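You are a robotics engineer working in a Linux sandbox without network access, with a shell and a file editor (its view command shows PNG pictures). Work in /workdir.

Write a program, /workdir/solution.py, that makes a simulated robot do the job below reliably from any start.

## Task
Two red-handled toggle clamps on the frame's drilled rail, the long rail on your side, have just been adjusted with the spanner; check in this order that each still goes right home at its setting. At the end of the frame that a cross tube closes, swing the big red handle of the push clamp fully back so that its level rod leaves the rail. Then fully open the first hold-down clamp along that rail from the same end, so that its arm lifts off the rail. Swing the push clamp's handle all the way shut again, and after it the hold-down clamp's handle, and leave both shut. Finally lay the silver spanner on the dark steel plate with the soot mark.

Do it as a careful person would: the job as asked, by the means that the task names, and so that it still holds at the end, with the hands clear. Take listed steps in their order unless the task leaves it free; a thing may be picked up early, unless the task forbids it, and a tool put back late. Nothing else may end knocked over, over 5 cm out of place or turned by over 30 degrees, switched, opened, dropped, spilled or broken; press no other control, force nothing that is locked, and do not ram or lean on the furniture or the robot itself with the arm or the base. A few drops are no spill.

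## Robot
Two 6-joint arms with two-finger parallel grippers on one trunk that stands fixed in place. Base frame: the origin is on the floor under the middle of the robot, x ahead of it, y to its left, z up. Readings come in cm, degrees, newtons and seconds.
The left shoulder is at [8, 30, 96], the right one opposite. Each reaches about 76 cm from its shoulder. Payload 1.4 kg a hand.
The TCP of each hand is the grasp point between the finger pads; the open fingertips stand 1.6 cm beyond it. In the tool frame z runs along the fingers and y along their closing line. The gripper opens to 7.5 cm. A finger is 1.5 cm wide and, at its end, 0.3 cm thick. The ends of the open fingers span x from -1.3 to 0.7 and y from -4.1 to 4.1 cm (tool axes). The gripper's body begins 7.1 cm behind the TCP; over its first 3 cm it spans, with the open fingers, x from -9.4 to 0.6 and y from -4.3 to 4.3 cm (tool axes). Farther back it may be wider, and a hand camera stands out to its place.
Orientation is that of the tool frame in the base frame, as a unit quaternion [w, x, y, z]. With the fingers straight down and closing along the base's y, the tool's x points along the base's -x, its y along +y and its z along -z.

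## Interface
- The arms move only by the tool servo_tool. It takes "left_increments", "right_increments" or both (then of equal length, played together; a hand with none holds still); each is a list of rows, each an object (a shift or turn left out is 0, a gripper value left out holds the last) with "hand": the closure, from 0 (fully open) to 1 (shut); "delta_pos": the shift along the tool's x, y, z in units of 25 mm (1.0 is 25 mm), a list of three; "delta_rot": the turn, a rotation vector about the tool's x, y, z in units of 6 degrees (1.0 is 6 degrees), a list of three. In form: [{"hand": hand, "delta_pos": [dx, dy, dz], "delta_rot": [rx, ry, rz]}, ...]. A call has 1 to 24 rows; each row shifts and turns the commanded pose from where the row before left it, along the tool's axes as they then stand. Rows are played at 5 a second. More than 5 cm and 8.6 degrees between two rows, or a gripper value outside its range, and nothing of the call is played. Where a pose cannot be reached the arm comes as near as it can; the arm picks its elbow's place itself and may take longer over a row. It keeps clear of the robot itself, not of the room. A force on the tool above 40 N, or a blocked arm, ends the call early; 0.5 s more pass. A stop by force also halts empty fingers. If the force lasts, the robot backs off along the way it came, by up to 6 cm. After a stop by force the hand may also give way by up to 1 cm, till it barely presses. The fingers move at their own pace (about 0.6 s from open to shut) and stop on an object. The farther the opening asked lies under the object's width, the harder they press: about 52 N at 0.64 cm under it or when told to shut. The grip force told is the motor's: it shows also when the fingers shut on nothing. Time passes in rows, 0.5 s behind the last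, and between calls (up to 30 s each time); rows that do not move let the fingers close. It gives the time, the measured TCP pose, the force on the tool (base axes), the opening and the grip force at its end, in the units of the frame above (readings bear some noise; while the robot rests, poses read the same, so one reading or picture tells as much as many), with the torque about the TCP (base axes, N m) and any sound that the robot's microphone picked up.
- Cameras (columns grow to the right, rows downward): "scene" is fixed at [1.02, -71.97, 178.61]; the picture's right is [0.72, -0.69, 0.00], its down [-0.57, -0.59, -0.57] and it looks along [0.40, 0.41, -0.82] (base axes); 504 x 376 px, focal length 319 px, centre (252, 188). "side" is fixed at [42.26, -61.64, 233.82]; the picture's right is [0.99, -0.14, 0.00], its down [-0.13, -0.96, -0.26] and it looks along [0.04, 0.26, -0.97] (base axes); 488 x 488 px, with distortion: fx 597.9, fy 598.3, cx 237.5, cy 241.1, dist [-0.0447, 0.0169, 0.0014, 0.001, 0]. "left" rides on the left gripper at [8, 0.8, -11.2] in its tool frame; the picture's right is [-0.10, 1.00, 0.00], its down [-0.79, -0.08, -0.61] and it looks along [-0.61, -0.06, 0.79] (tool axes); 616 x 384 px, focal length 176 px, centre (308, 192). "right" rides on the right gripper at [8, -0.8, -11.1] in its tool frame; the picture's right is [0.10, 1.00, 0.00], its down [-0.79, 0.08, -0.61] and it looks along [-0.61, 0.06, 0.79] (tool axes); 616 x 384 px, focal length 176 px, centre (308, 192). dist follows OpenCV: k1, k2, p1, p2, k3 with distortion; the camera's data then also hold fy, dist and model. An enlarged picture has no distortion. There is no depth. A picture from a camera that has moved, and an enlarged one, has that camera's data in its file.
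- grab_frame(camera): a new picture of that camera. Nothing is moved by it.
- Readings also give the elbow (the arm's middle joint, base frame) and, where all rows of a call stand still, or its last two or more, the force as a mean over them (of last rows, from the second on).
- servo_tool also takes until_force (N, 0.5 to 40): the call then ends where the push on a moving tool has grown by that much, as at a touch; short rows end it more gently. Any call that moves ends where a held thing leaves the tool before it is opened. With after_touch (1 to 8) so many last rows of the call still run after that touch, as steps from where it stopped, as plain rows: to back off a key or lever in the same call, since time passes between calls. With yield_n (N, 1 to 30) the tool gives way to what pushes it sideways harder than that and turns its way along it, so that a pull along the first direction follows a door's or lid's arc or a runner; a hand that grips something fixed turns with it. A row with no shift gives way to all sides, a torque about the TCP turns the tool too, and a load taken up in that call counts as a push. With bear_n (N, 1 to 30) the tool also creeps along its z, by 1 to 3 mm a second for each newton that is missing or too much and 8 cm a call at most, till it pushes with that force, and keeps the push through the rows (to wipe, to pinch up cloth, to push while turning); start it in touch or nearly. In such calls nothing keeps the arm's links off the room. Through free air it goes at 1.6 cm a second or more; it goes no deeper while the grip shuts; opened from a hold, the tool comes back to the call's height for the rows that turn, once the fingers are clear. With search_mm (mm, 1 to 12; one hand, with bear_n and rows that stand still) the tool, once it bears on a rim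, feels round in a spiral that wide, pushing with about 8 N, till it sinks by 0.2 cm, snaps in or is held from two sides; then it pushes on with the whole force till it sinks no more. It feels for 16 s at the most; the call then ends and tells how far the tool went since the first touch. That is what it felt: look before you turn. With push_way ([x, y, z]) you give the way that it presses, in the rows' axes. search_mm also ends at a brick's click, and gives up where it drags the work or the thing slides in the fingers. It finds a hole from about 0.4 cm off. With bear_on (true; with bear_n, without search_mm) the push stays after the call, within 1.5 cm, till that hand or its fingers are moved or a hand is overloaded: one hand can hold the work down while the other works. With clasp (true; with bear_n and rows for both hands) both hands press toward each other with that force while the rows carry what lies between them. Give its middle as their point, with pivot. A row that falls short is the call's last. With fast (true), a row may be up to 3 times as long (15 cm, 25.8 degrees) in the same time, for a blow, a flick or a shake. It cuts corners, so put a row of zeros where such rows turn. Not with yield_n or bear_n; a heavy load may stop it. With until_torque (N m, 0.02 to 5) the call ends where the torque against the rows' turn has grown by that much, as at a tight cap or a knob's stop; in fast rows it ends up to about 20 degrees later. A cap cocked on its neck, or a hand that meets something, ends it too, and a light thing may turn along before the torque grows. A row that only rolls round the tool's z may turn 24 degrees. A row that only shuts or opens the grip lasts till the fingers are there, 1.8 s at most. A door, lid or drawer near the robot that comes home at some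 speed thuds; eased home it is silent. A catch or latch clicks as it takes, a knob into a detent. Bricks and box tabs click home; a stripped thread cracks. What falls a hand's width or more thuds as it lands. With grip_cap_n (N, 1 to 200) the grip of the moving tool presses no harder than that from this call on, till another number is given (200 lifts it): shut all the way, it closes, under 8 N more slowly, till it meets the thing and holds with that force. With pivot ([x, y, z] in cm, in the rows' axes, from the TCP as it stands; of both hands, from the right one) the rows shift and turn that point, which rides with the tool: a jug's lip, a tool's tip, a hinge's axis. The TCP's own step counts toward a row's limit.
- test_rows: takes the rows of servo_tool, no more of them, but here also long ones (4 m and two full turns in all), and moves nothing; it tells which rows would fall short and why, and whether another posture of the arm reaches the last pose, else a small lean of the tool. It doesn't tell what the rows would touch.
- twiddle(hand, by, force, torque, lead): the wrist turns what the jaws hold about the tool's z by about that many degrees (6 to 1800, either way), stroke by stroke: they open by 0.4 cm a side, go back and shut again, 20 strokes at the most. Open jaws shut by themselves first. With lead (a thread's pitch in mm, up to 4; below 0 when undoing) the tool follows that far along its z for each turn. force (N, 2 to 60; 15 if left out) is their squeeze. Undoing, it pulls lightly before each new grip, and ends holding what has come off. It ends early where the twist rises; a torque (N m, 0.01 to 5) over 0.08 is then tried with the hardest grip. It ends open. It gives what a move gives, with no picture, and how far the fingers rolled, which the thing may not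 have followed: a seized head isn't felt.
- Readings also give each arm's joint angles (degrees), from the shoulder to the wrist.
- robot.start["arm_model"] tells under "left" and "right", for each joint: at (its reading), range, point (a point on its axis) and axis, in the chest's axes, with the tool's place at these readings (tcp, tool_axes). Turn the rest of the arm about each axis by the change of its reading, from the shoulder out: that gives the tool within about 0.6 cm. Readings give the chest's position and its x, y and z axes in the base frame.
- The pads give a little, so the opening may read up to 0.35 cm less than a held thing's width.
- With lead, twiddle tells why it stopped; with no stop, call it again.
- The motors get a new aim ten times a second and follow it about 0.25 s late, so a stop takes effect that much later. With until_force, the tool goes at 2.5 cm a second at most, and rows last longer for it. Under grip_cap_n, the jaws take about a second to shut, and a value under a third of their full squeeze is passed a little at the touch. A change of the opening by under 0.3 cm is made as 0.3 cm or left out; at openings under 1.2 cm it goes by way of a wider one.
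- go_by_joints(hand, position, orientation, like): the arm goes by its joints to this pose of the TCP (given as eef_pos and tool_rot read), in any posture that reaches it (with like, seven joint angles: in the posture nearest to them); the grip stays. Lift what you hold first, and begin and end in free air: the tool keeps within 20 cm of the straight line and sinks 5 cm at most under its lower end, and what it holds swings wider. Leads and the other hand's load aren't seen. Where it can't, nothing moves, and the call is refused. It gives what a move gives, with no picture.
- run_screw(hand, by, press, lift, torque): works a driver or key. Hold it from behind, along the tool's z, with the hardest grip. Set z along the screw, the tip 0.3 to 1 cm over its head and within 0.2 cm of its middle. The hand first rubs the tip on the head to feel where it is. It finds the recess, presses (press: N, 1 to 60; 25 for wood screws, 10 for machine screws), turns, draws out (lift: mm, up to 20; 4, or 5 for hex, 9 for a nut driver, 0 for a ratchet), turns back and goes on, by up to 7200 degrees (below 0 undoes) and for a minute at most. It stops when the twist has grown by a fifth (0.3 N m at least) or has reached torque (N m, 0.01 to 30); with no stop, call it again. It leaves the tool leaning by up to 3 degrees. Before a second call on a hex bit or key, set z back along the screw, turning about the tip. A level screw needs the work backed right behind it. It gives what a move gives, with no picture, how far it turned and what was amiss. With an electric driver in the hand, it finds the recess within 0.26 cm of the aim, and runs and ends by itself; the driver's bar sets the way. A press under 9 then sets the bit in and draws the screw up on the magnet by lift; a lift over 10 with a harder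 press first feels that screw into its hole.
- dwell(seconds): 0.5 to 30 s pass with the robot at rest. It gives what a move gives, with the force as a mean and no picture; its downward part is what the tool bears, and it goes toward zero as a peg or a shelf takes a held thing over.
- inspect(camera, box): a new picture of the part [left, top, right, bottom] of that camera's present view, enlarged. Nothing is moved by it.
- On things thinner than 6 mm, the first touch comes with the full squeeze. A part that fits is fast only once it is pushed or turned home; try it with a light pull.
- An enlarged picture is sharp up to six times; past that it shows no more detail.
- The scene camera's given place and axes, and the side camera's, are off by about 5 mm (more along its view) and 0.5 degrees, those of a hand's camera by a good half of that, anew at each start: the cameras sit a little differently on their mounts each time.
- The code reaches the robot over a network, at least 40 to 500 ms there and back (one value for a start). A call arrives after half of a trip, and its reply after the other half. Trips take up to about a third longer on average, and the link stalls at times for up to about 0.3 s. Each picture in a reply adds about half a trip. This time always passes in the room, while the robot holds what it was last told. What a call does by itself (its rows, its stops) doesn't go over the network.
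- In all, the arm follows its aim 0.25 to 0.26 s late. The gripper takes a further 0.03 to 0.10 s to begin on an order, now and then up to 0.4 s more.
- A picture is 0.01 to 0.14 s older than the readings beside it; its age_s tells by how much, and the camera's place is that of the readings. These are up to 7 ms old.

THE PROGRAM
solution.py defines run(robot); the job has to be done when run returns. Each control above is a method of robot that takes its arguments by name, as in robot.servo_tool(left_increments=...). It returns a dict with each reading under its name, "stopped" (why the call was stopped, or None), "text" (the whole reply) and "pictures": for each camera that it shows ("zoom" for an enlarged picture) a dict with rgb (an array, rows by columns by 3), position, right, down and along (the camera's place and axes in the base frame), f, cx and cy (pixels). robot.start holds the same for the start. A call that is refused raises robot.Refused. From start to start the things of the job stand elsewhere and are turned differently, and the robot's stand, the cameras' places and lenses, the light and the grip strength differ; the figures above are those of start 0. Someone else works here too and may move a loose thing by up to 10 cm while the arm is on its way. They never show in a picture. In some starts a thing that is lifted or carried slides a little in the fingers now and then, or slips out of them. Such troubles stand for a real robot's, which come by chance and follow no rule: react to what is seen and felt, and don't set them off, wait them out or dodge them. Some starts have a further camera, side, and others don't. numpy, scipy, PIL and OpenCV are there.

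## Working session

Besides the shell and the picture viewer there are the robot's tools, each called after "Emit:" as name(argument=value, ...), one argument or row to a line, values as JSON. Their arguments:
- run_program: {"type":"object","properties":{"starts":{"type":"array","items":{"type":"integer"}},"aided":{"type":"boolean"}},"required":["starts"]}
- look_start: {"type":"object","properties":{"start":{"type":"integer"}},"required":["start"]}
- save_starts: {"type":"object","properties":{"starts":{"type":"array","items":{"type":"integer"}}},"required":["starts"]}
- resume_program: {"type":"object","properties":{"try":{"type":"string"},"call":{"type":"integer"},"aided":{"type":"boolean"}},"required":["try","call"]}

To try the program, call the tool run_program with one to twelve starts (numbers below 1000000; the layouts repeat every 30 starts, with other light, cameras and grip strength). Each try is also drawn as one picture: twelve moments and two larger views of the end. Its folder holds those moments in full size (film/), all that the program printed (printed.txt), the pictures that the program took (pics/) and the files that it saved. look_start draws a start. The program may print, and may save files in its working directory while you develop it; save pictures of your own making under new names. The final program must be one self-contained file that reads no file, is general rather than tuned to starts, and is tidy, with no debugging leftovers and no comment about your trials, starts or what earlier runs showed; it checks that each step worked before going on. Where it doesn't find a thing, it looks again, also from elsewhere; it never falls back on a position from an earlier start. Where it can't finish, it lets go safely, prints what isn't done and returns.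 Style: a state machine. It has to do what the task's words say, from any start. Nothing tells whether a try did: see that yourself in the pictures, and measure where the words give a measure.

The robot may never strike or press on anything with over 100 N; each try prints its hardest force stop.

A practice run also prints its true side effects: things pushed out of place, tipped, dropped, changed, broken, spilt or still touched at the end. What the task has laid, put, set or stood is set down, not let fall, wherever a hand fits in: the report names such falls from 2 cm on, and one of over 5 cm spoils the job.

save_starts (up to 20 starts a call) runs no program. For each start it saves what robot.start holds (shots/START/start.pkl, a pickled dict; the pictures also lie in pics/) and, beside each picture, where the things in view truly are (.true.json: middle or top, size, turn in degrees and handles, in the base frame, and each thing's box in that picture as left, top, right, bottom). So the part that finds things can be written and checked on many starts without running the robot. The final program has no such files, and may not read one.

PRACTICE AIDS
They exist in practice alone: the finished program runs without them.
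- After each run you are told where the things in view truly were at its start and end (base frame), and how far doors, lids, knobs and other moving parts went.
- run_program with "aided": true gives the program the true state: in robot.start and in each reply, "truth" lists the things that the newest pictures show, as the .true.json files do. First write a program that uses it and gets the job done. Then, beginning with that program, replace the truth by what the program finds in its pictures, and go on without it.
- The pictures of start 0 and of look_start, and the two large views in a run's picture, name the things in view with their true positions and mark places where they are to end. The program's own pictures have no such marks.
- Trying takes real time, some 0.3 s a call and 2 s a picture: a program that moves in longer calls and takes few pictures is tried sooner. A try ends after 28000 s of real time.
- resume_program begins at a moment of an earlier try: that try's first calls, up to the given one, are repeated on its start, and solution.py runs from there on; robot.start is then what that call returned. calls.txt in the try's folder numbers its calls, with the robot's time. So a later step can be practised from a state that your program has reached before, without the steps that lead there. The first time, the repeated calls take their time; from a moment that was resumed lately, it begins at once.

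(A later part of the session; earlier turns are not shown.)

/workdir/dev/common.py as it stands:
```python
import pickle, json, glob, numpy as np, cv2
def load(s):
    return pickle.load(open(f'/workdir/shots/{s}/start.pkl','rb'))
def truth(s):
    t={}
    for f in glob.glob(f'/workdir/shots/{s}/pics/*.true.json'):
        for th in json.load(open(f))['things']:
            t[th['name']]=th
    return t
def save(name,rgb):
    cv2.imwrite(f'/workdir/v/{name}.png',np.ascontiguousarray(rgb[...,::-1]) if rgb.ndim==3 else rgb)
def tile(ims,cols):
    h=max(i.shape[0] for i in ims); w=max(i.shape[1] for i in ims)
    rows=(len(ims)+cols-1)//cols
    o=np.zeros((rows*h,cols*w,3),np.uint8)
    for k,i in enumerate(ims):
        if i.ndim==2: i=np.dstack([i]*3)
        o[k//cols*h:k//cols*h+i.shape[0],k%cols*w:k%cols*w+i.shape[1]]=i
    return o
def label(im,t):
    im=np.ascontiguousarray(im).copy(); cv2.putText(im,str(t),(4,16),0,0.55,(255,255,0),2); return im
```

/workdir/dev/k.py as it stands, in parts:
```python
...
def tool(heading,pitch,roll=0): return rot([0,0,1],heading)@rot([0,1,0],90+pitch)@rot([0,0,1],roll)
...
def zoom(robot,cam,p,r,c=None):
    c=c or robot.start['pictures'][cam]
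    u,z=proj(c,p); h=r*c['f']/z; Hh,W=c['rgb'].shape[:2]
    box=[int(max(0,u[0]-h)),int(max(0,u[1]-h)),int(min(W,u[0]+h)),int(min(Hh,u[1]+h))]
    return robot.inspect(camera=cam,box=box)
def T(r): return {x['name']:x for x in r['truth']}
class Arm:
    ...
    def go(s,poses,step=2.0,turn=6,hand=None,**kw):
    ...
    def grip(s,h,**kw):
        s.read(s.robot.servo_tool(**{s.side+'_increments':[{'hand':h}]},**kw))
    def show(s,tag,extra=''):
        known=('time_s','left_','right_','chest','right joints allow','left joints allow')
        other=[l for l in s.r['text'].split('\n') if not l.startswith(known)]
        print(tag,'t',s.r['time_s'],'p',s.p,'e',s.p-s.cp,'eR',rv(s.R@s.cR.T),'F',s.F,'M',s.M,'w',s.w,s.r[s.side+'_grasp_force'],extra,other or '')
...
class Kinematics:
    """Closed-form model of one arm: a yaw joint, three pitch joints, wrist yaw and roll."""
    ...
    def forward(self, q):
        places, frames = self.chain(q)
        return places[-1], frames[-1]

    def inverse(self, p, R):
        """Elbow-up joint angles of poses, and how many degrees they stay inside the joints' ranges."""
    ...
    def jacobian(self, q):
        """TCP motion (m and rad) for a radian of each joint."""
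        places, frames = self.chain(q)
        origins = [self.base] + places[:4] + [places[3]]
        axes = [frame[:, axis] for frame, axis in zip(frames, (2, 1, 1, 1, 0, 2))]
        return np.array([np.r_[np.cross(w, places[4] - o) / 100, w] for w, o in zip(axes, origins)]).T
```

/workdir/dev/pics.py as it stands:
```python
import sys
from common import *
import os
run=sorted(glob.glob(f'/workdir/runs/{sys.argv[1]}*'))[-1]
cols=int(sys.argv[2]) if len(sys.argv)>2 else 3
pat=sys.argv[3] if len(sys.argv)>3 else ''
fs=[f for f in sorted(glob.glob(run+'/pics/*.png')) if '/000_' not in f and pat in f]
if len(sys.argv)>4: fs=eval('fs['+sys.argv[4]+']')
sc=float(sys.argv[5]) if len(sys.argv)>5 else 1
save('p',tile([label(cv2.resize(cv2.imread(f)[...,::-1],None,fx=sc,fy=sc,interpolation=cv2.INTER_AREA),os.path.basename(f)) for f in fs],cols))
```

```bash
cd /workdir; cat runs/006_start18/printed.txt | tr -s ' '; cd dev; python3 pics.py 006 3
```

```text
up t 2.2 p [ 38. -29.91 103.75] e [ 0. 0.09 -0.25] eR [-0.03 0.7 0.11] F [3. 0.9 2.5] M [ 0. 0.08 -0.03] w 7.51 0.1 
pre t 5.3 p [ 60.84 -27.93 106.29] e [-0.03 -0.33 0.37] eR [-0.19 -0.2 0.17] F [-13.4 -0.8 -6.5] M [ 0. -0.09 0.01] w 4.51 0.1 
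at t 8.0 p [ 63.76 -27.7 98.1 ] e [-0.11 -0.1 0.88] eR [-0.08 -0.45 0.21] F [1.2 0. 3.2] M [-0.02 0.08 0. ] w 4.51 0.2 
grip t 11.1 p [ 63.79 -27.57 97.61] e [-0.08 0.03 0.39] eR [ 1.16 -0.45 -0.78] F [5.6 1.2 2.5] M [ 0.24 -0.17 -0.27] w 1.22 21.2 
f 0.0 0.0 true 0.5 p [ 63.65 -27.44 97.78] pitch 46.8 dq [-2.14 0.53 1.41] W [-22.2 -4.07 -4.86] Fm [-12.68 0.41] My 0.13 w 1.19 
f 2.6 1.5 true 1.9 p [ 63.48 -27.46 98.08] pitch 46.5 dq [-2.71 0.06 2.14] W [-19.8 -0.73 -3.79] Fm [-6.47 4.58] My 0.25 w 1.19 
f 5.1 6.8 true 6.7 p [ 62.74 -27.44 98.98] pitch 46.8 dq [-2.77 0.54 0.9 ] W [-26.74 -5.46 -6.07] Fm [-9.16 2.23] My 0.32 w 1.19 
f 6.1 15.8 true 15.2 p [ 61.27 -27.44 100.31] pitch 45.8 dq [-1.39 -0.71 1.47] W [-1.06 4.86 0.69] Fm [-9.43 -0.41] My 0.28 w 1.16 
f 5.7 23.8 true 22.9 p [ 59.81 -27.41 101.31] pitch 44.4 dq [-1.82 0.56 1.73] W [-16.1 -3.25 -3.39] Fm [-12.15 -1.47] My 0.15 w 1.16 
f 5.7 31.8 true 30.4 p [ 58.22 -27.42 102.07] pitch 42.9 dq [-1.61 0.7 2.62] W [-14.54 -2.87 -2.82] Fm [-9.04 -0.77] My 0.21 w 1.19 
f 5.7 39.8 true 37.9 p [ 56.55 -27.44 102.64] pitch 41.3 dq [-1.42 0.94 3.43] W [-14.12 -3.21 -2.61] Fm [-8.78 -1.38] My 0.19 w 1.16 
f 5.7 48.8 true 46.2 p [ 54.61 -27.46 102.97] pitch 39.7 dq [-0.8 0.68 4.23] W [-8.21 -0.84 -0.95] Fm [-7.73 -1.92] My 0.2 w 1.16 
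f 5.3 57.8 true 54.6 p [ 52.62 -27.47 103.03] pitch 38.3 dq [-0.83 1.43 3.97] W [-12.61 -4.78 -2.41] Fm [-7.29 -2.27] My 0.18 w 1.16 
f 5.0 66.5 true 62.6 p [ 50.76 -27.49 102.83] pitch 36.3 dq [-0.75 1.68 4.44] W [-13.06 -5.32 -2.46] Fm [-6.58 -2.25] My 0.29 w 1.16 
f 4.7 76.0 true 71.6 p [ 48.75 -27.52 102.26] pitch 34.4 dq [-0.2 1.18 5.03] W [-7.25 -2.26 -0.78] Fm [-5.58 -2.77] My 0.23 w 1.19 
f 4.1 85.2 true 80.5 p [ 46.84 -27.51 101.45] pitch 32.2 dq [0.03 1.09 5.01] W [-5.51 -1.69 -0.36] Fm [-5.34 -3.13] My 0.24 w 1.16 
f 3.7 95.2 true 89.8 p [ 44.97 -27.52 100.27] pitch 30.2 dq [0.45 0.65 4.81] W [-1.17 -0.04 0.62] Fm [-4.43 -3.25] My 0.19 w 1.16 
f 2.9 102.5 true 96.6 p [ 43.76 -27.52 99.2 ] pitch 27.0 dq [0.14 0.9 4.94] W [-4.11 -0.41 0.15] Fm [-4.59 -2.64] My 0.17 w 1.16 
f 3.2 111.2 true 104.9 p [ 42.45 -27.56 97.72] pitch 26.4 dq [0.53 1.02 4.3 ] W [-2.08 -2.1 0.01] Fm [-1.49 -2.35] My 0.3 w 1.16 
f 2.9 118.5 true 111.6 p [ 41.56 -27.54 96.38] pitch 24.2 dq [0.78 1.35 3.6 ] W [-1.48 -4.84 -0.58] Fm [-0.88 -4.33] My 0.25 w 1.16 
f 3.2 122.2 true 115.0 p [ 41.2 -27.55 95.57] pitch 21.5 dq [1.43 1.78 4.26] W [ 1.3 -8.62 -0.91] Fm [-0.9 -6.5] My -0.21 w 1.16 
f 4.8 122.8 true 115.0 p [ 41.23 -27.53 95.44] pitch 19.1 dq [2.27 2.26 7.51] W [ 4.22 -11.3 -0.61] Fm [ 3.06 -8.71] My -0.12 w 1.16 
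f 7.6 124.5 true 115.0 p [ 41.19 -27.59 95.02] pitch 19.1 dq [ 2.37 2.78 12.08] W [ 0.91 -9.07 0.28] Fm [ 0.52 -10.74] My -0.11 w 1.16 
STOPPED stopped in row 5 (right hand): the arm was blocked (hand on something outside); the commanded pose is now the measured one
f 9.9 120.0 true 113.1 p [ 41.62 -27.54 95.93] pitch 16.1 dq [0. 0. 0.] W [-0. -0. 0.] Fm [ 2.33 -13.58] My 0.2 w 1.16 ['stops so far: 1', 'stopped in row 5 (right hand): the arm was blocked (hand on something outside); the commanded pose is now the measured one']
STOPPED stopped in row 11 (right hand): the arm was blocked (hand on something outside); the commanded pose is now the measured one
f 12.9 122.0 true 114.5 p [ 41.19 -27.61 95.65] pitch 19.4 dq [0. 0. 0.] W [-0. -0. 0.] Fm [ -0.75 -13.6 ] My 0.36 w 1.16 ['stops so far: 2', 'stopped in row 11 (right hand): the arm was blocked (hand on something outside); the commanded pose is now the measured one']
STOPPED stopped in row 12 (right hand): the arm was blocked (hand on something outside); the commanded pose is now the measured one
f 15.2 122.8 true 115.0 p [ 41.04 -27.6 95.54] pitch 19.2 dq [0. 0. 0.] W [-0. -0. 0.] Fm [ -0.01 -17.21] My 0.31 w 1.19 ['stops so far: 3', 'stopped in row 12 (right hand): the arm was blocked (hand on something outside); the commanded pose is now the measured one']
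STOPPED stopped in row 11 (right hand): the arm was blocked (hand on something outside); the commanded pose is now the measured one
f 17.9 123.5 true 114.9 p [ 40.55 -27.59 95.53] pitch 19.6 dq [0. 0. 0.] W [-0. -0. 0.] Fm [ 5.6 -3.7] My 0.33 w 1.19 ["right hand out of reach, approached as far as the arm can: row 10 (row 10: the arm would meet the robot's body; short by 1.8 cm and 4.0 degrees)", 'stops so far: 4', 'stopped in row 11 (right hand): the arm was blocked (hand on something outside); the commanded pose is now the measured one']
STOPPED stopped in row 10 (right hand): the arm was blocked (hand on something outside); the commanded pose is now the measured one
f 18.0 123.8 true 115.0 p [ 40.42 -27.64 95.49] pitch 19.4 dq [0. 0. 0.] W [-0. -0. 0.] Fm [ 5.4 -2.4] My 0.33 w 1.19 ["right hand out of reach, approached as far as the arm can: row 9 (row 9: the arm would meet the robot's body; short by 1.0 cm and 2.0 degrees)", 'stops so far: 5', 'stopped in row 10 (right hand): the arm was blocked (hand on something outside); the commanded pose is now the measured one']
relaxed t 58.8 p [ 40.41 -27.65 95.49] e [-0.01 -0.01 0. ] eR [-0.03 0.16 -0.16] F [-6.2 -0.2 2.2] M [ 0.1 -0.28 -0.09] w 1.19 18.3 115.0 ['stops so far: 5']
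f 0.0 120.8 true 112.0 p [ 40.79 -27.62 96.16] pitch 27.1 dq [ 1.49 -0.71 -2.97] W [14.12 -3.66 0.85] Fm [17.42 -6.02] My 0.37 w 1.19 ['stops so far: 5']
f 1.8 116.0 true 107.7 p [ 41.49 -27.56 97.06] pitch 27.2 dq [ 0.63 -0.88 -4.87] W [ 9.51 -1.81 0.19] Fm [14.11 -2.46] My 0.05 w 1.19 ['stops so far: 5']
f 3.0 108.2 true 100.5 p [ 42.69 -27.53 98.39] pitch 27.1 dq [-0.38 -0.65 -5.31] W [ 2.11 -0.65 -0.77] Fm [10.55 -0.13] My -0.13 w 1.22 ['stops so far: 5']
f 3.1 101.2 true 93.9 p [ 43.88 -27.54 99.52] pitch 28.7 dq [-0.63 -0.82 -5.01] W [ 1.11 0.92 -0.55] Fm [ 9.58 -0.04] My -0.16 w 1.22 ['stops so far: 5']
f 3.5 93.0 true 86.4 p [ 45.37 -27.51 100.59] pitch 29.9 dq [-1.19 -0.56 -4.94] W [-3.33 0.43 -1.33] Fm [8. 1.93] My -0.19 w 1.22 ['stops so far: 5']
f 3.4 84.8 true 78.9 p [ 46.95 -27.54 101.48] pitch 31.5 dq [-1.16 -0.62 -4.39] W [-2.94 0.94 -1.09] Fm [7.62 0.78] My -0.22 w 1.22 ['stops so far: 5']
f 3.3 76.8 true 71.5 p [ 48.59 -27.49 102.11] pitch 33.3 dq [-1.02 -0.76 -3.89] W [-1.34 1.74 -0.62] Fm [7.89 1.32] My -0.16 w 1.19 ['stops so far: 5']
f 3.3 68.5 true 63.9 p [ 50.34 -27.46 102.52] pitch 35.1 dq [-1.07 -0.56 -3.75] W [-2.48 0.75 -0.98] Fm [7.41 1.74] My -0.15 w 1.22 ['stops so far: 5']
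f 3.2 60.0 true 56.3 p [ 52.16 -27.49 102.75] pitch 36.7 dq [-0.83 -0.61 -3.2 ] W [-0.97 1.21 -0.55] Fm [ 6.59 -0.04] My -0.19 w 1.19 ['stops so far: 5']
f 3.0 51.2 true 48.2 p [ 54.06 -27.49 102.67] pitch 38.4 dq [-0.62 -0.73 -2.43] W [1.09 2.3 0.13] Fm [6.78 0.59] My -0.14 w 1.19 ['stops so far: 5']
f 2.7 41.8 true 39.7 p [ 56.03 -27.48 102.3 ] pitch 40.1 dq [-0.5 -0.74 -1.62] W [2.25 2.97 0.59] Fm [7.55 0.49] My -0.11 w 1.19 ['stops so far: 5']
f 2.2 31.8 true 30.9 p [ 58.01 -27.48 101.62] pitch 42.2 dq [-0.4 -0.65 -0.97] W [2.77 3. 0.8 ] Fm [8.02 0.25] My -0.16 w 1.19 ['stops so far: 5']
f 1.4 21.8 true 21.8 p [ 59.89 -27.49 100.61] pitch 44.3 dq [-0.19 -0.85 -0.29] W [6.71 4.87 1.96] Fm [8.48 0.12] My -0.17 w 1.19 ['stops so far: 5']
f 0.7 13.2 true 14.0 p [ 61.34 -27.5 99.53] pitch 46.7 dq [ 0.16 -0.75 -0.83] W [8.89 4.4 2.25] Fm [ 9.29 -0.39] My -0.13 w 1.19 ['stops so far: 5']
f 0.5 2.2 true 4.1 p [ 62.94 -27.46 97.87] pitch 48.0 dq [-0.01 -1.44 0.61] W [18.56 10.26 5.27] Fm [9.12 0.82] My -0.23 w 1.19 ['stops so far: 5']
f 0.0 -2.8 true -0.0 p [ 63.6 -27.46 97.03] pitch 50.3 dq [ 1.8 -2.14 -0.77] W [48.21 18.56 12.35] Fm [11.87 -2.65] My 0.26 w 1.19 ['stops so far: 5']
f 1.1 -3.0 true -0.0 p [ 63.65 -27.6 96.95] pitch 51.9 dq [ 2.59 -0.23 -3.26] W [26.77 4.19 5.69] Fm [15.26 -6.3 ] My 0.19 w 1.19 ['stops so far: 5']
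f 4.0 -3.2 true -0.0 p [ 63.63 -27.56 96.9 ] pitch 52.1 dq [ 3.5 0.75 -3.26] W [18.73 -2.79 3.17] Fm [ 6.67 -13.19] My 0.15 w 1.19 ['stops so far: 5']
f 6.9 -3.8 true -0.0 p [ 63.64 -27.62 96.81] pitch 52.2 dq [ 4.61 1.22 -2.76] W [21.89 -4.5 3.75] Fm [ 10.42 -14.19] My 0.1 w 1.19 ['stops so far: 5']
f 9.8 -5.0 true -0.0 p [ 63.75 -27.56 96.53] pitch 52.4 dq [ 5.53 1.65 -1.96] W [24.26 -5.99 4.24] Fm [ 11.9 -16.08] My 0.15 w 1.19 ['stops so far: 5']
f 12.3 -8.5 true -0.0 p [ 64.06 -27.59 95.89] pitch 52.1 dq [6.82 0.56 0.55] W [58.93 7.32 13.69] Fm [ 8.89 -18.43] My 0.08 w 1.19 ['stops so far: 5']
f 14.0 -18.5 true -0.0 p [ 64.85 -27.65 93.93] pitch 53.1 dq [5.85 1.48 2.86] W [37.31 -0.62 8.57] Fm [ 7.98 -16.19] My 0.1 w 0.97 ['stops so far: 5']
f 13.2 -24.0 true -0.0 p [ 65.12 -27.71 92.75] pitch 54.8 dq [6.99 1.59 4.35] W [58.42 4.38 14.15] Fm [ 9.74 -18.22] My 0.33 w 0.78 ['stops so far: 5']
f 14.2 -25.2 true -0.0 p [ 64.97 -27.69 92.5 ] pitch 55.7 dq [8.52 2.13 5.13] W [71.24 5.14 17.31] Fm [ 9.73 -22.44] My 0.46 w 0.78 ['stops so far: 5']
STOPPED stopped in row 5 (right hand): the arm was blocked (hand on something outside); the commanded pose is now the measured one
f 16.7 -22.2 true -0.0 p [ 65.19 -27.53 93.16] pitch 54.6 dq [0. 0. 0.] W [-0. -0. -0.] Fm [ 9.5 -23.69] My -0.24 w 0.78 ['stops so far: 6', 'stopped in row 5 (right hand): the arm was blocked (hand on something outside); the commanded pose is now the measured one']
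f 18.0 -25.8 true -0.0 p [ 64.9 -27.57 92.34] pitch 56.2 dq [8.86 4.39 5.69] W [ 16.67 -17.5 3.02] Fm [ 9.28 -22.78] My 0.63 w 0.78 ['stops so far: 6']
STOPPED stopped in row 4 (right hand): the arm was blocked (hand on something outside); the commanded pose is now the measured one
f 18.0 -22.5 true -0.0 p [ 65.19 -27.47 93.13] pitch 54.9 dq [0. 0. 0.] W [-0. -0. -0.] Fm [ 4.8 -25.16] My -0.23 w 0.78 ['stops so far: 7', 'stopped in row 4 (right hand): the arm was blocked (hand on something outside); the commanded pose is now the measured one']
released t 104.8 p [ 65.04 -27.48 92.82] e [-0.15 -0.01 -0.31] eR [-0.12 0.61 0.45] F [0.1 0.3 1.5] M [-0.01 -0.04 0. ] w 4.48 0.1 -0.0 ['stops so far: 7']
pre t 112.2 p [52.19 0.16 98.05] e [-0.92 -0.24 -0.9 ] eR [-0.42 2.02 0.4 ] F [-4.5 -4.2 -0.4] M [-0.05 0.09 -0.06] w 4.48 0.1 ['stops so far: 7']
at t 115.8 p [58.87 0.5 97.24] e [-0.62 0.05 -0.6 ] eR [0.22 1.19 0.29] F [-6.8 -6.1 -0.4] M [ 0.05 -0.08 -0.06] w 4.48 0.1 ['stops so far: 7']
grip t 118.1 p [58.97 0.33 97.23] e [-0.52 -0.12 -0.61] eR [-0.07 1.35 0.09] F [-5.3 -3. -0.2] M [ 0.1 -0.08 -0.09] w 1.67 20.6 ['stops so far: 7']
f 0.0 4.5 true -0.0 p [58.84 0.5 97.32] pitch 28.3 dq [ 0.22 -1.61 1.24] W [12.75 6.31 3.5 ] Fm [3.07 2.55] My 0.08 w 1.67 ['stops so far: 7']
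f 2.8 5.8 true -0.0 p [58.89 0.44 97.42] pitch 28.5 dq [-0.87 -2.42 -2.08] W [13.23 8.66 3.32] Fm [3.13 5.03] My 0.1 w 1.67 ['stops so far: 7']
f 5.3 7.2 true -0.0 p [59.03 0.26 97.53] pitch 28.8 dq [-1.79 -3.36 -4.86] W [15.23 11.61 3.68] Fm [6.07 8.39] My 0.1 w 1.67 ['stops so far: 7']
f 7.8 8.5 true -0.0 p [59.11 0.17 97.63] pitch 29.1 dq [-2.63 -4.31 -7.57] W [18.1 14.68 4.18] Fm [ 6.45 10.38] My 0.07 w 1.67 ['stops so far: 7']
f 10.3 9.8 true -0.0 p [59.17 0.12 97.72] pitch 29.8 dq [ -3.74 -4.67 -11.11] W [15.31 15.28 3.1 ] Fm [ 8.6 12.63] My 0.04 w 1.67 ['stops so far: 7']
STOPPED stopped in row 5 (right hand): the arm was blocked (hand on something outside); the commanded pose is now the measured one
f 12.8 6.5 true -0.0 p [59.03 0.25 97.45] pitch 31.1 dq [0. 0. 0.] W [-0. -0. 0.] Fm [ 7.53 12.96] My -0.03 w 1.67 ['stops so far: 8', 'stopped in row 5 (right hand): the arm was blocked (hand on something outside); the commanded pose is now the measured one']
STOPPED stopped in row 12 (right hand): the arm was blocked (hand on something outside); the commanded pose is now the measured one
f 15.8 7.0 true -0.0 p [59. 0.24 97.5 ] pitch 29.4 dq [0. 0. 0.] W [-0. -0. 0.] Fm [11.72 18.99] My 0.02 w 1.67 ['stops so far: 9', 'stopped in row 12 (right hand): the arm was blocked (hand on something outside); the commanded pose is now the measured one']
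STOPPED stopped in row 13 (right hand): the held thing left the tool; the commanded pose is now the measured one
f 18.7 77.0 true -0.0 p [ 61.78 -1.29 119.56] pitch -7.9 dq [0. 0. 0.] W [-0. -0. 0.] Fm [-0.28 0.56] My -0.0 w 0.0 ['stops so far: 9', 'stopped in row 13 (right hand): the held thing left the tool; the commanded pose is now the measured one']
f 14.2 95.8 true -0.0 p [ 65.97 -3.6 104.22] pitch 31.6 dq [ 2.36 -2.64 1.76] W [583.43 345.91 164.57] Fm [ 2.72 -0.35] My -0.01 w 0.0 ['stops so far: 9']
f 10.1 63.0 true -0.0 p [63.43 -4.05 98.09] pitch 44.2 dq [ 4.14 -7.93 4.78] W [601.4 308.08 169.76] Fm [1.63 0.3 ] My 0.04 w 0.0 ['stops so far: 9']
f 13.1 95.5 true -0.0 p [ 66.35 -2.73 106.08] pitch 27.4 dq [ 0.93 -2.11 0.95] W [365.11 225.65 102.48] Fm [-0.91 -2.49] My 0.03 w 0.0 ['stops so far: 9']
f 8.6 33.5 true -0.0 p [62.96 -3.89 97.19] pitch 46.1 dq [ 1.49 -4.27 2.45] W [546.26 279.43 154.59] Fm [1.7 2.69] My -0.02 w 0.0 ['stops so far: 9']
f 11.6 88.0 true -0.0 p [ 65.09 -0.51 106.78] pitch 26.0 dq [-14.65 26.33 -21.48] W [-1819.02 -1147.82 -523.18] Fm [-11.69 -5.29] My -0.02 w 0.0 ['stops so far: 9']
f 7.1 58.0 true -0.0 p [62.99 -3.24 98.63] pitch 44.1 dq [ 0.25 -1.65 1.01] W [515.26 282.38 148.08] Fm [0.73 1.66] My 0.03 w 0.0 ['stops so far: 9']
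f 10.1 92.2 true -0.0 p [ 65.52 -1.62 104.65] pitch 29.8 dq [ 1.23 -4.58 2.21] W [429.04 259.63 121.62] Fm [2. 4.48] My -0.04 w 0.0 ['stops so far: 9']
f 5.6 11.8 true -0.0 p [62.21 -3.28 96.86] pitch 47.6 dq [-1.53 0.13 -0.01] W [-4.27e+16 -2.23e+16 -1.22e+16] Fm [1.16 3.43] My -0.04 w 0.0 ['stops so far: 9']
f 8.6 75.0 true -0.0 p [ 62.94 1.2 104.85] pitch 30.8 dq [-22.35 45.65 -39.83] W [-2912.83 -1870.51 -890.27] Fm [-10.36 -4.11] My -0.07 w 0.0 ['stops so far: 9']
f 4.1 62.8 true -0.0 p [ 62.46 -1.93 100.72] pitch 41.3 dq [ 3.48 -7.23 4.06] W [573.02 336.32 168.39] Fm [-1.44 -1.41] My 0.06 w 0.0 ['stops so far: 9']
f 7.1 80.0 true -0.0 p [ 63.85 -1.64 101.67] pitch 36.9 dq [ 2.11 -6.89 2.06] W [493.46 286.46 142.41] Fm [-9.65 -6.13] My -0.08 w 0.0 ['stops so far: 9']
f 3.7 52.8 true -0.0 p [62.04 -2.28 99.79] pitch 43.4 dq [ 3.89 -8.31 4.52] W [582.94 334.22 170.56] Fm [-2.67 -1.68] My 0.01 w 0.0 ['stops so far: 9']
f 6.7 85.5 true -0.0 p [ 64.48 -0.71 103.79] pitch 32.3 dq [-0.49 -0.59 0.09] W [107.64 68.22 31.49] Fm [0.69 2.63] My 0.01 w 0.0 ['stops so far: 9']
f 2.2 33.0 true -0.0 p [61.27 -2.55 98.61] pitch 46.7 dq [ 2.8 -6.64 3.49] W [579.41 327.84 169.37] Fm [-1.27 -0.55] My -0.01 w 0.0 ['stops so far: 9']
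f 5.2 37.2 true -0.0 p [61.32 -2.4 98.94] pitch 45.8 dq [-14.67 27.46 -31.68] W [-1774.68 -1003.07 -523.11] Fm [-13.3 -10.4] My 0.05 w 0.0 ['right hand out of reach, approached as far as the arm can: row 1 (row 1: joint 3 at its end (1 is at the shoulder); short by 0.6 cm and 2.0 degrees)', 'stops so far: 9']
f 6.6 53.8 true -0.0 p [ 61.98 -2.27 100.06] pitch 43.6 dq [-15.14 28.34 -30.82] W [-5183.11 -3068.32 -1529.37] Fm [-1. -2.7] My 0.13 w 0.0 ['right hand out of reach, approached as far as the arm can: row 1 (row 1: the arm is stretched; short by 0.9 cm and 1.0 degrees)', 'stops so far: 9']
f 3.4 45.8 true -0.0 p [61.77 -2.38 99.32] pitch 44.9 dq [ 0.67 -3.53 -5.97] W [404.64 234.51 117.23] Fm [1.3 1.4] My -0.0 w 0.0 ['right hand out of reach, approached as far as the arm can: row 1 (row 1: the arm is stretched; short by 1.0 cm and 4.0 degrees)', 'stops so far: 9']
f 0.0 -21.0 true -0.0 p [59.43 -4.7 95.06] pitch 55.8 dq [-23.98 58.64 -65.01] W [-4210.62 -2143.49 -1203.51] Fm [-18.9 -13.3] My 0.09 w 0.0 ['right hand out of reach, approached as far as the arm can: row 1 (row 1: joint 3 at its end (1 is at the shoulder); short by 1.1 cm and 4.0 degrees)', 'stops so far: 9']
f 0.0 -21.5 true -0.0 p [59.59 -4.64 95.07] pitch 55.4 dq [-20.88 67.72 -86.01] W [-4142.69 -2117.66 -1189.84] Fm [-9.9 -5.9] My -0.02 w 0.0 ['right hand out of reach, approached as far as the arm can: row 1 (row 1: joint 3 at its end (1 is at the shoulder); short by 1.5 cm and 4.0 degrees)', 'stops so far: 9']
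f 2.8 -22.5 true -0.0 p [59.28 -4.68 94.9 ] pitch 56.1 dq [-19.52 68. -84.52] W [-3937.09 -2013.97 -1130.86] Fm [-16.3 -10.9] My 0.03 w 0.0 ['right hand out of reach, approached as far as the arm can: row 1 (row 1: joint 3 at its end (1 is at the shoulder); short by 0.7 cm and 1.0 degrees)', 'stops so far: 9']
f 5.4 -24.2 true -0.0 p [59.08 -4.81 94.69] pitch 56.9 dq [-18.86 69.61 -84.2 ] W [-4372.92 -2230. -1251.81] Fm [-17.5 -11.3] My -0.04 w 0.0 ['right hand out of reach, approached as far as the arm can: row 1 (row 1: joint 3 at its end (1 is at the shoulder); short by 0.7 cm and 1.0 degrees)', 'stops so far: 9']
f 7.8 -25.5 true -0.0 p [58.91 -4.77 94.5 ] pitch 57.5 dq [-18.63 71.99 -84.89] W [-5439.93 -2769.04 -1552.99] Fm [-6.6 -0.7] My -0.03 w 0.0 ['right hand out of reach, approached as far as the arm can: row 1 (row 1: joint 3 at its end (1 is at the shoulder); short by 1.6 cm and 2.0 degrees)', 'stops so far: 9']
f 10.3 -27.5 true -0.0 p [58.51 -4.96 94.16] pitch 58.8 dq [-17.6 72.55 -84.87] W [-5370.16 -2717.21 -1529.65] Fm [-17.1 -9.8] My 0.05 w 0.0 ['right hand out of reach, approached as far as the arm can: row 1 (row 1: joint 3 at its end (1 is at the shoulder); short by 0.7 cm and 1.0 degrees)', 'stops so far: 9']
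f 12.6 -30.0 true -0.0 p [58.26 -5.09 93.73] pitch 59.6 dq [-15.71 70.97 -84.04] W [-4081.26 -2032.54 -1161.6 ] Fm [-15.6 -9.9] My 0.02 w 0.0 ['right hand out of reach, approached as far as the arm can: row 1 (row 1: joint 3 at its end (1 is at the shoulder); short by 1.1 cm and 1.0 degrees)', 'stops so far: 9']
f 14.6 -30.0 true -0.0 p [58.13 -5.15 93.38] pitch 60.4 dq [-15.94 73.64 -86.07] W [-5388. -2649.32 -1523.87] Fm [-7.5 -3.4] My -0.03 w 0.0 ['right hand out of reach, approached as far as the arm can: row 1 (row 1: joint 3 at its end (1 is at the shoulder); short by 0.9 cm and 1.0 degrees)', 'stops so far: 9']
f 17.6 -30.0 true -0.0 p [57.31 -5.46 92.74] pitch 62.8 dq [-14.22 72.13 -84.8 ] W [-4153.17 -2010.58 -1169.24] Fm [-15.2 -9.2] My 0.04 w 0.0 ['right hand out of reach, approached as far as the arm can: row 2 (row 2: joint 3 at its end (1 is at the shoulder); short by 1.3 cm and 2.0 degrees)', 'stops so far: 9']
f 20.6 -30.0 true -0.0 p [56.79 -5.73 92.28] pitch 64.6 dq [-14.01 73.79 -84.62] W [-4763.09 -2273.87 -1329.56] Fm [-13. -7.2] My 0.04 w 0.0 ['right hand out of reach, approached as far as the arm can: row 2 (row 2: joint 3 at its end (1 is at the shoulder); short by 1.4 cm and 2.0 degrees)', 'stops so far: 9']
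f 23.6 -30.0 true -0.0 p [56.16 -5.95 91.74] pitch 66.5 dq [-13.35 74.42 -84. ] W [-4823.41 -2261.44 -1334.25] Fm [-8.6 -3.4] My -0.0 w 0.0 ['right hand out of reach, approached as far as the arm can: row 2 (row 2: joint 3 at its end (1 is at the shoulder); short by 1.3 cm and 2.0 degrees)', 'stops so far: 9']
f 25.0 -30.0 true -0.0 p [55.53 -6.13 91.25] pitch 68.4 dq [-13.3 74.79 -84.54] W [-4917.64 -2265.99 -1348.22] Fm [-9.16 -4.72] My 0.02 w 0.0 ['stops so far: 9']
 
```

View /workdir/v/p.png

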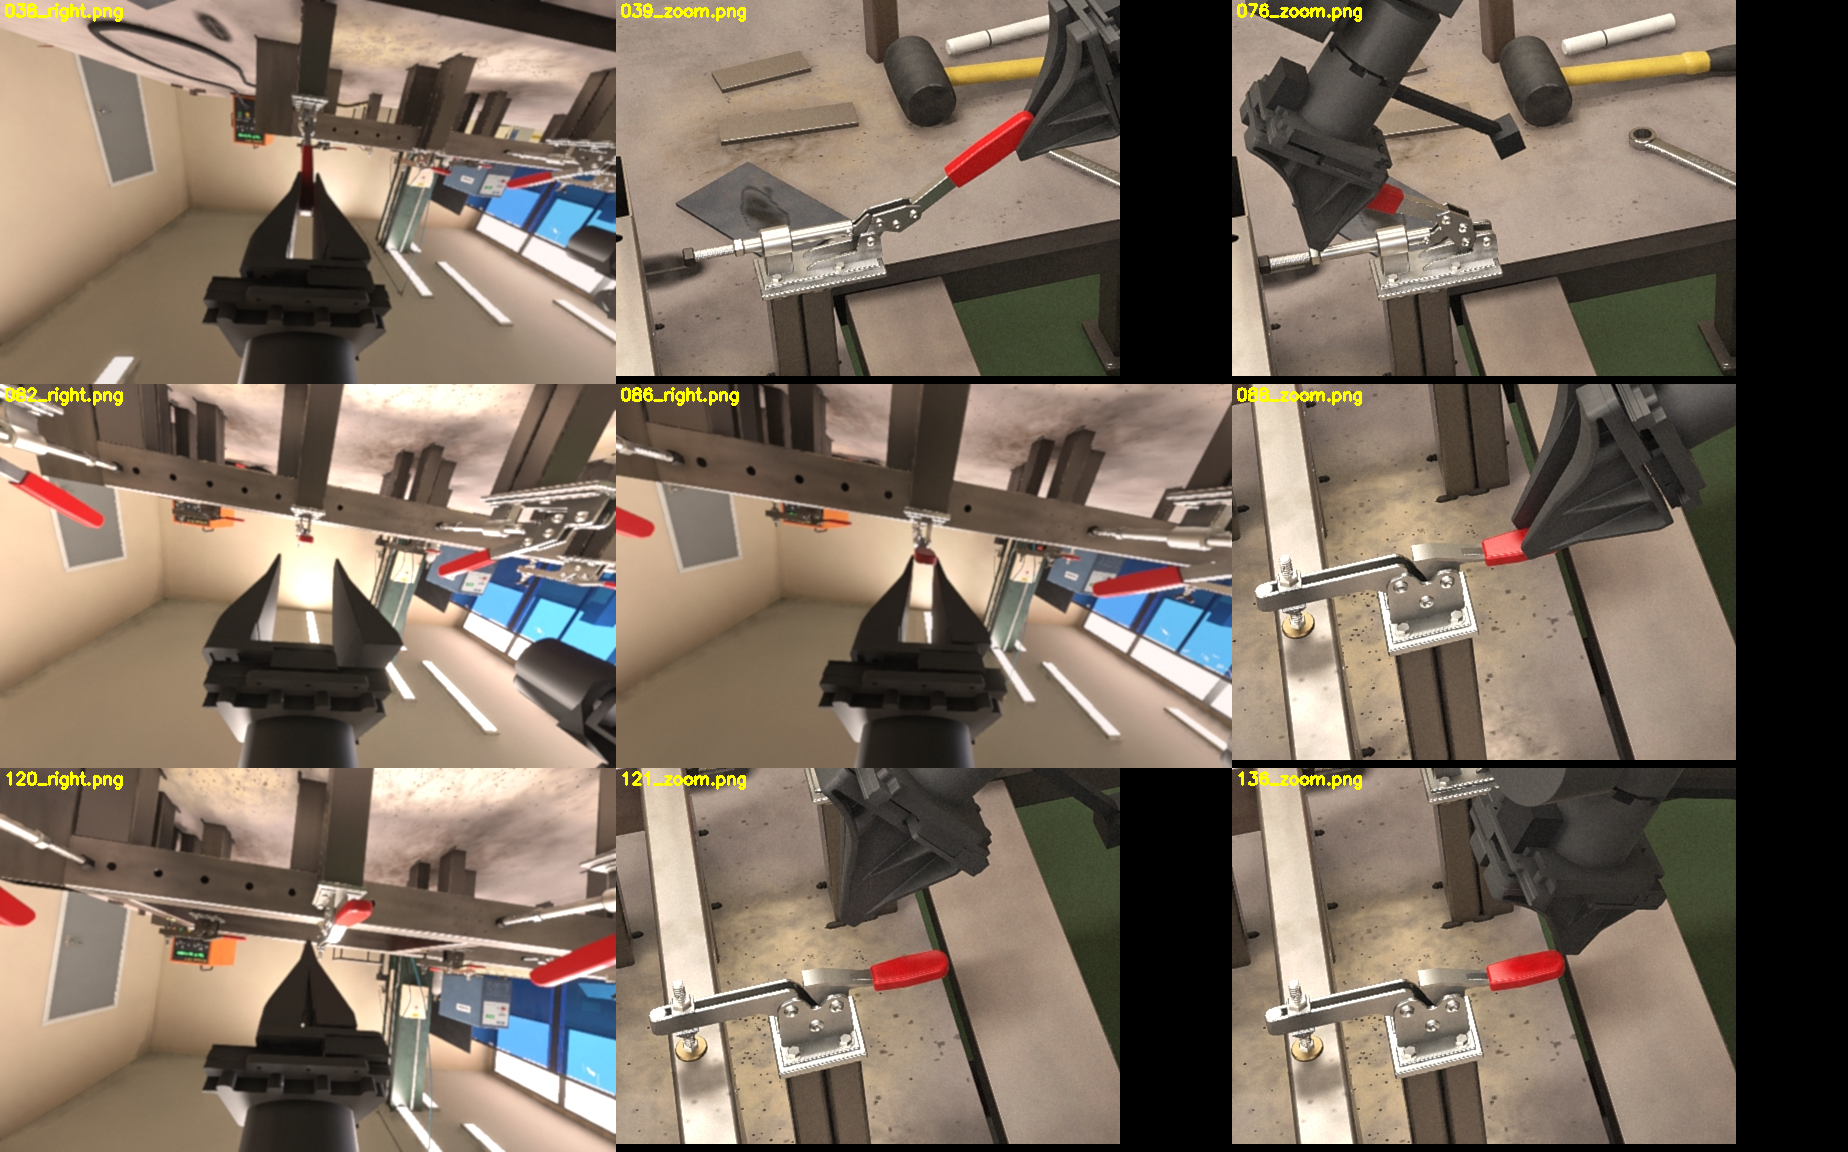

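```bash
cd /workdir/dev; cat > e4.py <<'E'
KP=np.array([80,80,80,10,10,10.])
def other(a): return [l[:70] for l in a.r['text'].split('\n') if not l.startswith(('time_s','left_','right_','chest','right joints allow','left joints allow','stop'))] or ''
def swing(robot,a,K,pose,th0,th1,name,step=6,n=40,fmax=22,df=2):
    def ang(): return T(a.r).get(name,{}).get('now')
    sg=np.sign(th1-th0)
    f=0
    for i in range(n):
        th=ang()
        nxt=th+sg*step
        qd=K.inverse(*pose(nxt))[0]
        t=pose(nxt+sg)[0]-pose(nxt)[0]; t/=np.linalg.norm(t)
        off=np.degrees(K.jacobian(qd).T@np.r_[f*t,0,0,0]/KP)
        goal=K.forward(qd+off)
        a.go([goal,goal,goal,goal],step=2)
        qm=K.inverse(a.p,a.R)[0]; qc=qd+off
        th2=ang()
        Fm=np.array(a.r.get('right_mean force',a.F))
        print(f'f {f:4.1f} true {ang()} p {a.p} pitch {qm[1:4].sum()-90:.1f} dq {(qc-qm).round(1)} err {np.linalg.norm(goal[0]-a.p):.1f} Fm {-Fm[[0,2]]} w {a.w}',other(a))
        prog=sg*(th2-th)/step
        if f>=fmax and prog<0.25 or a.w<0.5 or abs(th2-th1)<0.3: break
        f=float(np.clip(f+df*np.clip(1-prog,-3,1),0,fmax))
def run(robot):
    a=Arm(robot,'right'); t=T(robot.start); K=Kinematics(robot.start,'right')
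    a.go([([36,-30,104],tool(0,55))]); 
    Q=np.array(t['drilled rail near clamp']['pivot'])
    def G(ang,r=5.8): 
        th=np.radians(172.6-ang); return Q+r*np.array([np.cos(th),0,np.sin(th)])+[0,0,0.5], tool(0,50-ang*0.2)
    p,R=G(0)
    a.go([(p+[-14,0,9],R),(p-6*R[:,2],R)],hand=0.4); a.show('pre')
    a.go([(p,R)],step=1); a.go([(2*p-a.p,R)],step=1); a.show('at')
    a.grip(1); a.show('grip')
    zoom(robot,'scene',Q+[-2,0,0],10)
    swing(robot,a,K,G,0,62,'drilled rail near clamp',step=5,n=30,fmax=34)
    zoom(robot,'scene',Q+[-2,0,3],10)
    a.go([(a.p,a.R)])
    if a.w>0.5: swing(robot,a,K,G,62,0,'drilled rail near clamp',step=5,n=30,fmax=30)
    zoom(robot,'scene',Q+[-2,0,3],10)
    a.go([(a.p,a.R)]); a.grip(0.4)
    a.go([(p-6*R[:,2],R)])
    print(' '*2000)
E
cat k.py e4.py > ../solution.py
```

```text
(no output)
```

Emit:
run_program(
  starts=[7],
  aided=true,
)

```text
start 7: the program ran to its end; ended at 63 s after 32 calls; force stops 7, the hardest at 40 N; side effects: none; picture: runs/007_start7/film.png
truly, at the start (base frame, cm): near push clamp middle [55.7, -27.6, 95.4], turned to -0.0 degrees (shut 0.0, open 115.0); drilled rail near clamp middle [56.3, 0.4, 96.2], turned to -0.0 degrees (shut 0.0, open 62.0); spanner middle [31.6, -47.7, 76.3], turned -110.0 degrees; wide test plate middle [59.3, -44.3, 76.2], turned 97.0 degrees; far push clamp middle [55.7, 24.8, 95.4], turned to -0.0 degrees (shut 0.0, open 115.0); near push clamp plunger middle [58.4, -27.6, 91.2], slid to 0.04 (shut 0.0, open 3.0); far push clamp plunger middle [58.4, 24.8, 91.2], slid to 0.04 (shut 0.0, open 3.0); drilled rail far clamp middle [56.3, 50.6, 96.2], turned to -0.0 degrees (shut 0.0, open 62.0); drilled steel rail middle [66.6,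 45.5, 91.0], turned 0.0 degrees; drilled rail far clamp bar middle [65.4, 50.6, 96.7], turned to 0.0 degrees (shut 0.0, open 90.0); rubber mallet middle [22.0, -66.0, 78.9], turned 0.0 degrees; long flat bar middle [49.0, -66.0, 76.3], turned -3.0 degrees; plain cross tube middle [78.6, 24.8, 91.0], turned 0.0 degrees; end tube clamp bar middle [78.0, -25.0, 96.2], turned to 0.0 degrees (shut 0.0, open 90.0); drilled rail near clamp bar middle [65.1, 0.4, 96.2], turned to 0.0 degrees (shut 0.0, open 90.0); end tube clamp middle [78.0, -16.2, 96.2], turned to -0.0 degrees (shut 0.0, open 62.0)
truly, at the end (base frame, cm): near push clamp middle [55.7, -27.6, 95.4], turned to -0.0 degrees (shut 0.0, open 115.0); drilled rail near clamp middle [56.3, 0.4, 96.2], turned to -0.0 degrees (shut 0.0, open 62.0); spanner middle [31.6, -47.7, 76.3], turned -110.0 degrees; wide test plate middle [59.3, -44.3, 76.2], turned 97.0 degrees; drilled rail near clamp bar middle [65.1, 0.4, 96.2], turned to 0.0 degrees (shut 0.0, open 90.0); far push clamp middle [55.7, 24.8, 95.4], turned to -0.0 degrees (shut 0.0, open 115.0); far push clamp plunger middle [58.4, 24.8, 91.2], slid to 0.04 (shut 0.0, open 3.0); drilled rail far clamp middle [56.3, 50.6, 96.2], turned to -0.0 degrees (shut 0.0, open 62.0); drilled steel rail middle [66.6, 45.6, 91.0], turned 0.0 degrees; near push clamp plunger middle [58.4, -27.6, 91.2], slid to 0.04 (shut 0.0, open 3.0); end tube clamp middle [78.0, -16.2, 96.2], turned to -0.0 degrees (shut 0.0, open 62.0); drilled rail far clamp bar middle [65.4, 50.6, 96.7], turned to 0.0 degrees (shut 0.0, open 90.0); plain cross tube middle [78.6, 24.8, 91.0], turned 0.0 degrees; end tube clamp bar middle [78.0, -25.0, 96.2], turned to 0.0 degrees (shut 0.0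, open 90.0); cross tube clamp bar middle [78.8, 27.0, 96.2], turned to 0.0 degrees (shut 0.0, open 90.0); cross tube clamp middle [78.8, 35.8, 96.2], turned to -0.0 degrees (shut 0.0, open 62.0)
truly, parts that move: near push clamp turns from 0 (shut) to 115 (open) degrees: -0 at the start, -0 to -0 on the way, -0 at the end; drilled rail near clamp turns from 0 (shut) to 62 (open) degrees: -0 at the start, -0 to 0.1 on the way, -0 at the end; far push clamp turns from 0 (shut) to 115 (open) degrees: -0 at the start, -0 to -0 on the way, -0 at the end; near push clamp plunger slides from 0 (shut) to 30 (open) mm: 0.4 at the start, 0.4 to 0.4 on the way, 0.4 at the end; far push clamp plunger slides from 0 (shut) to 30 (open) mm: 0.4 at the start, 0.4 to 0.4 on the way, 0.4 at the end; drilled rail far clamp turns from 0 (shut) to 62 (open) degrees: -0 at the start, -0 to -0 on the way, -0 at the end; drilled rail far clamp bar turns from 0 (shut) to 90 (open) degrees: 0 at the start, 0 to 0 on the way, 0 at the end; end tube clamp bar turns from 0 (shut) to 90 (open) degrees: 0 at the start, 0 to 0 on the way, 0 at the end
37 96.9 ] pitch 51.2 dq [ -0.5  -5.8 -23.6 -15.2  12.6   0.6] err 28.8 Fm [2.  3.8] w 1.64 
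STOPPED stopped in row 12 (right hand): the force on the tool passed its limit at 40 N (the readings are from after the stop); the commanded pose is now the measured one
f 34.0 true -0.0 p [53.41 -0.36 96.91] pitch 51.3 dq [ -0.4  -5.7 -23.7 -15.2  12.8   0.4] err 28.8 Fm [2.2 4.5] w 1.64 
f  0.0 true -0.0 p [53.31 -0.09 96.96] pitch 57.0 dq [ 0.5  0.8 -0.  -0.7  0.4  0.1] err 0.8 Fm [6.74 3.27] w 1.64
```

```bash
cd /workdir; cat runs/007_*/printed.txt | tr -s ' '; cd dev; python3 pics.py 007 3
```

```text
pre t 7.4 p [ 49.18 0.07 101.65] e [-0.31 -0.33 0.21] eR [-0.03 0.27 -0.25] F [-6.9 -5.9 -4.5] M [-0.01 -0.03 -0.07] w 4.5 0.1 
at t 10.2 p [53.45 0.43 96.8 ] e [-0.15 -0.13 0.42] eR [-0.03 0.12 -0.25] F [-3.9 -1.1 -0.5] M [-0.06 0.04 -0.06] w 4.5 0.0 
grip t 11.6 p [53.42 -0.1 96.75] e [-0.18 -0.66 0.37] eR [-1.21 0.23 -0.69] F [-3.9 -4. -0.9] M [ 0.16 -0.26 -0.01] w 1.66 53.3 
f 0.0 true -0.0 p [53.38 -0.08 96.8 ] pitch 57.0 dq [ 0.3 -1.1 1.2 -1.8 -0.4 -0.2] err 0.7 Fm [-1.21 -0.36] w 1.66 
f 2.0 true -0.0 p [53.46 -0.13 96.84] pitch 56.8 dq [ 0.2 -1.6 0.3 -2.9 0.1 -0.1] err 2.1 Fm [2.43 4.03] w 1.66 
f 4.0 true -0.0 p [53.5 -0.13 96.89] pitch 56.7 dq [ 0.2 -2.4 -0. -4.6 0.8 -0.2] err 3.6 Fm [7.91 8.08] w 1.66 
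f 6.0 true -0.0 p [53.55 -0.22 96.95] pitch 56.5 dq [ 0.2 -2.9 -1. -5.8 1.6 -0. ] err 5.2 Fm [-0.08 5.01] w 1.66 
f 8.0 true -0.0 p [53.52 -0.1 96.98] pitch 56.4 dq [-0. -3.6 -1.6 -7.3 2.1 -0.2] err 6.7 Fm [0.58 7.38] w 1.66 
f 10.0 true -0.0 p [53.57 -0.19 97.06] pitch 56.1 dq [-0. -3.9 -2.9 -8.3 2.8 -0.1] err 8.3 Fm [ 4.83 11.01] w 1.66 
f 12.0 true -0.0 p [53.6 -0.21 97.11] pitch 55.8 dq [-0.1 -4.3 -4. -9.3 3.3 -0.1] err 9.9 Fm [ 6.41 13.58] w 1.66 
STOPPED stopped in row 4 (right hand): the arm was blocked (hand on something outside); the commanded pose is now the measured one
f 14.0 true -0.0 p [53.52 -0.32 96.82] pitch 56.4 dq [ -0.1 -5.4 -4.3 -11.5 4.1 0.1] err 11.8 Fm [ 0.82 12.15] w 1.66 
f 16.0 true 0.1 p [53.69 -0.2 97.23] pitch 55.8 dq [ -0.2 -6.2 -4. -13.2 4.7 -0.3] err 13.0 Fm [ 7.1 19.6] w 1.66 
f 18.0 true 0.1 p [53.72 -0.22 97.28] pitch 55.6 dq [ -0.2 -6.8 -4.8 -14.5 5.4 -0.2] err 14.7 Fm [10.72 22.41] w 1.66 
STOPPED stopped in row 4 (right hand): the arm was blocked (hand on something outside); the commanded pose is now the measured one
f 20.0 true -0.0 p [53.48 -0.31 96.88] pitch 56.7 dq [ -0.3 -8. -4.9 -17.1 6.3 -0.1] err 16.8 Fm [-0.53 17.06] w 1.66 
STOPPED stopped in row 13 (right hand): the arm was blocked (hand on something outside); the commanded pose is now the measured one
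f 22.0 true -0.0 p [53.48 -0.32 96.85] pitch 55.6 dq [ -0.3 -7. -8.9 -15.8 7.4 0.2] err 18.5 Fm [12.48 26.18] w 1.65 
STOPPED stopped in row 12 (right hand): the force on the tool passed its limit at 40 N (the readings are from after the stop); the commanded pose is now the measured one
f 24.0 true -0.0 p [53.48 -0.33 96.86] pitch 55.3 dq [ -0.3 -7.2 -10.5 -16.5 8.2 0. ] err 20.2 Fm [3.1 3.6] w 1.65 
STOPPED stopped in row 12 (right hand): the force on the tool passed its limit at 40 N (the readings are from after the stop); the commanded pose is now the measured one
f 26.0 true -0.0 p [53.4 -0.21 96.86] pitch 55.0 dq [ -0.4 -7.5 -11.9 -17.3 9.3 0. ] err 21.9 Fm [2.8 4. ] w 1.65 
STOPPED stopped in row 11 (right hand): the force on the tool passed its limit at 40 N (the readings are from after the stop); the commanded pose is now the measured one
f 28.0 true -0.0 p [53.46 -0.35 96.88] pitch 53.7 dq [ -0.2 -6.5 -15.9 -16. 10.4 0.3] err 23.6 Fm [3.8 6.4] w 1.64 
STOPPED stopped in row 12 (right hand): the force on the tool passed its limit at 40 N (the readings are from after the stop); the commanded pose is now the measured one
f 30.0 true -0.0 p [53.44 -0.33 96.89] pitch 53.2 dq [ -0.4 -6.6 -17.8 -16.3 11. 0.5] err 25.3 Fm [3. 4.] w 1.64 
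STOPPED stopped in row 12 (right hand): the force on the tool passed its limit at 40 N (the readings are from after the stop); the commanded pose is now the measured one
f 32.0 true -0.0 p [53.44 -0.38 96.89] pitch 52.0 dq [ -0.3 -5.9 -21.4 -15.2 12. 0.5] err 27.0 Fm [4.4 6.2] w 1.64 
STOPPED stopped in row 13 (right hand): the force on the tool passed its limit at 40 N (the readings are from after the stop); the commanded pose is now the measured one
f 34.0 true -0.0 p [53.42 -0.37 96.9 ] pitch 51.2 dq [ -0.5 -5.8 -23.6 -15.2 12.6 0.6] err 28.8 Fm [2. 3.8] w 1.64 
STOPPED stopped in row 12 (right hand): the force on the tool passed its limit at 40 N (the readings are from after the stop); the commanded pose is now the measured one
f 34.0 true -0.0 p [53.41 -0.36 96.91] pitch 51.3 dq [ -0.4 -5.7 -23.7 -15.2 12.8 0.4] err 28.8 Fm [2.2 4.5] w 1.64 
f 0.0 true -0.0 p [53.31 -0.09 96.96] pitch 57.0 dq [ 0.5 0.8 -0. -0.7 0.4 0.1] err 0.8 Fm [6.74 3.27] w 1.64 
 
```

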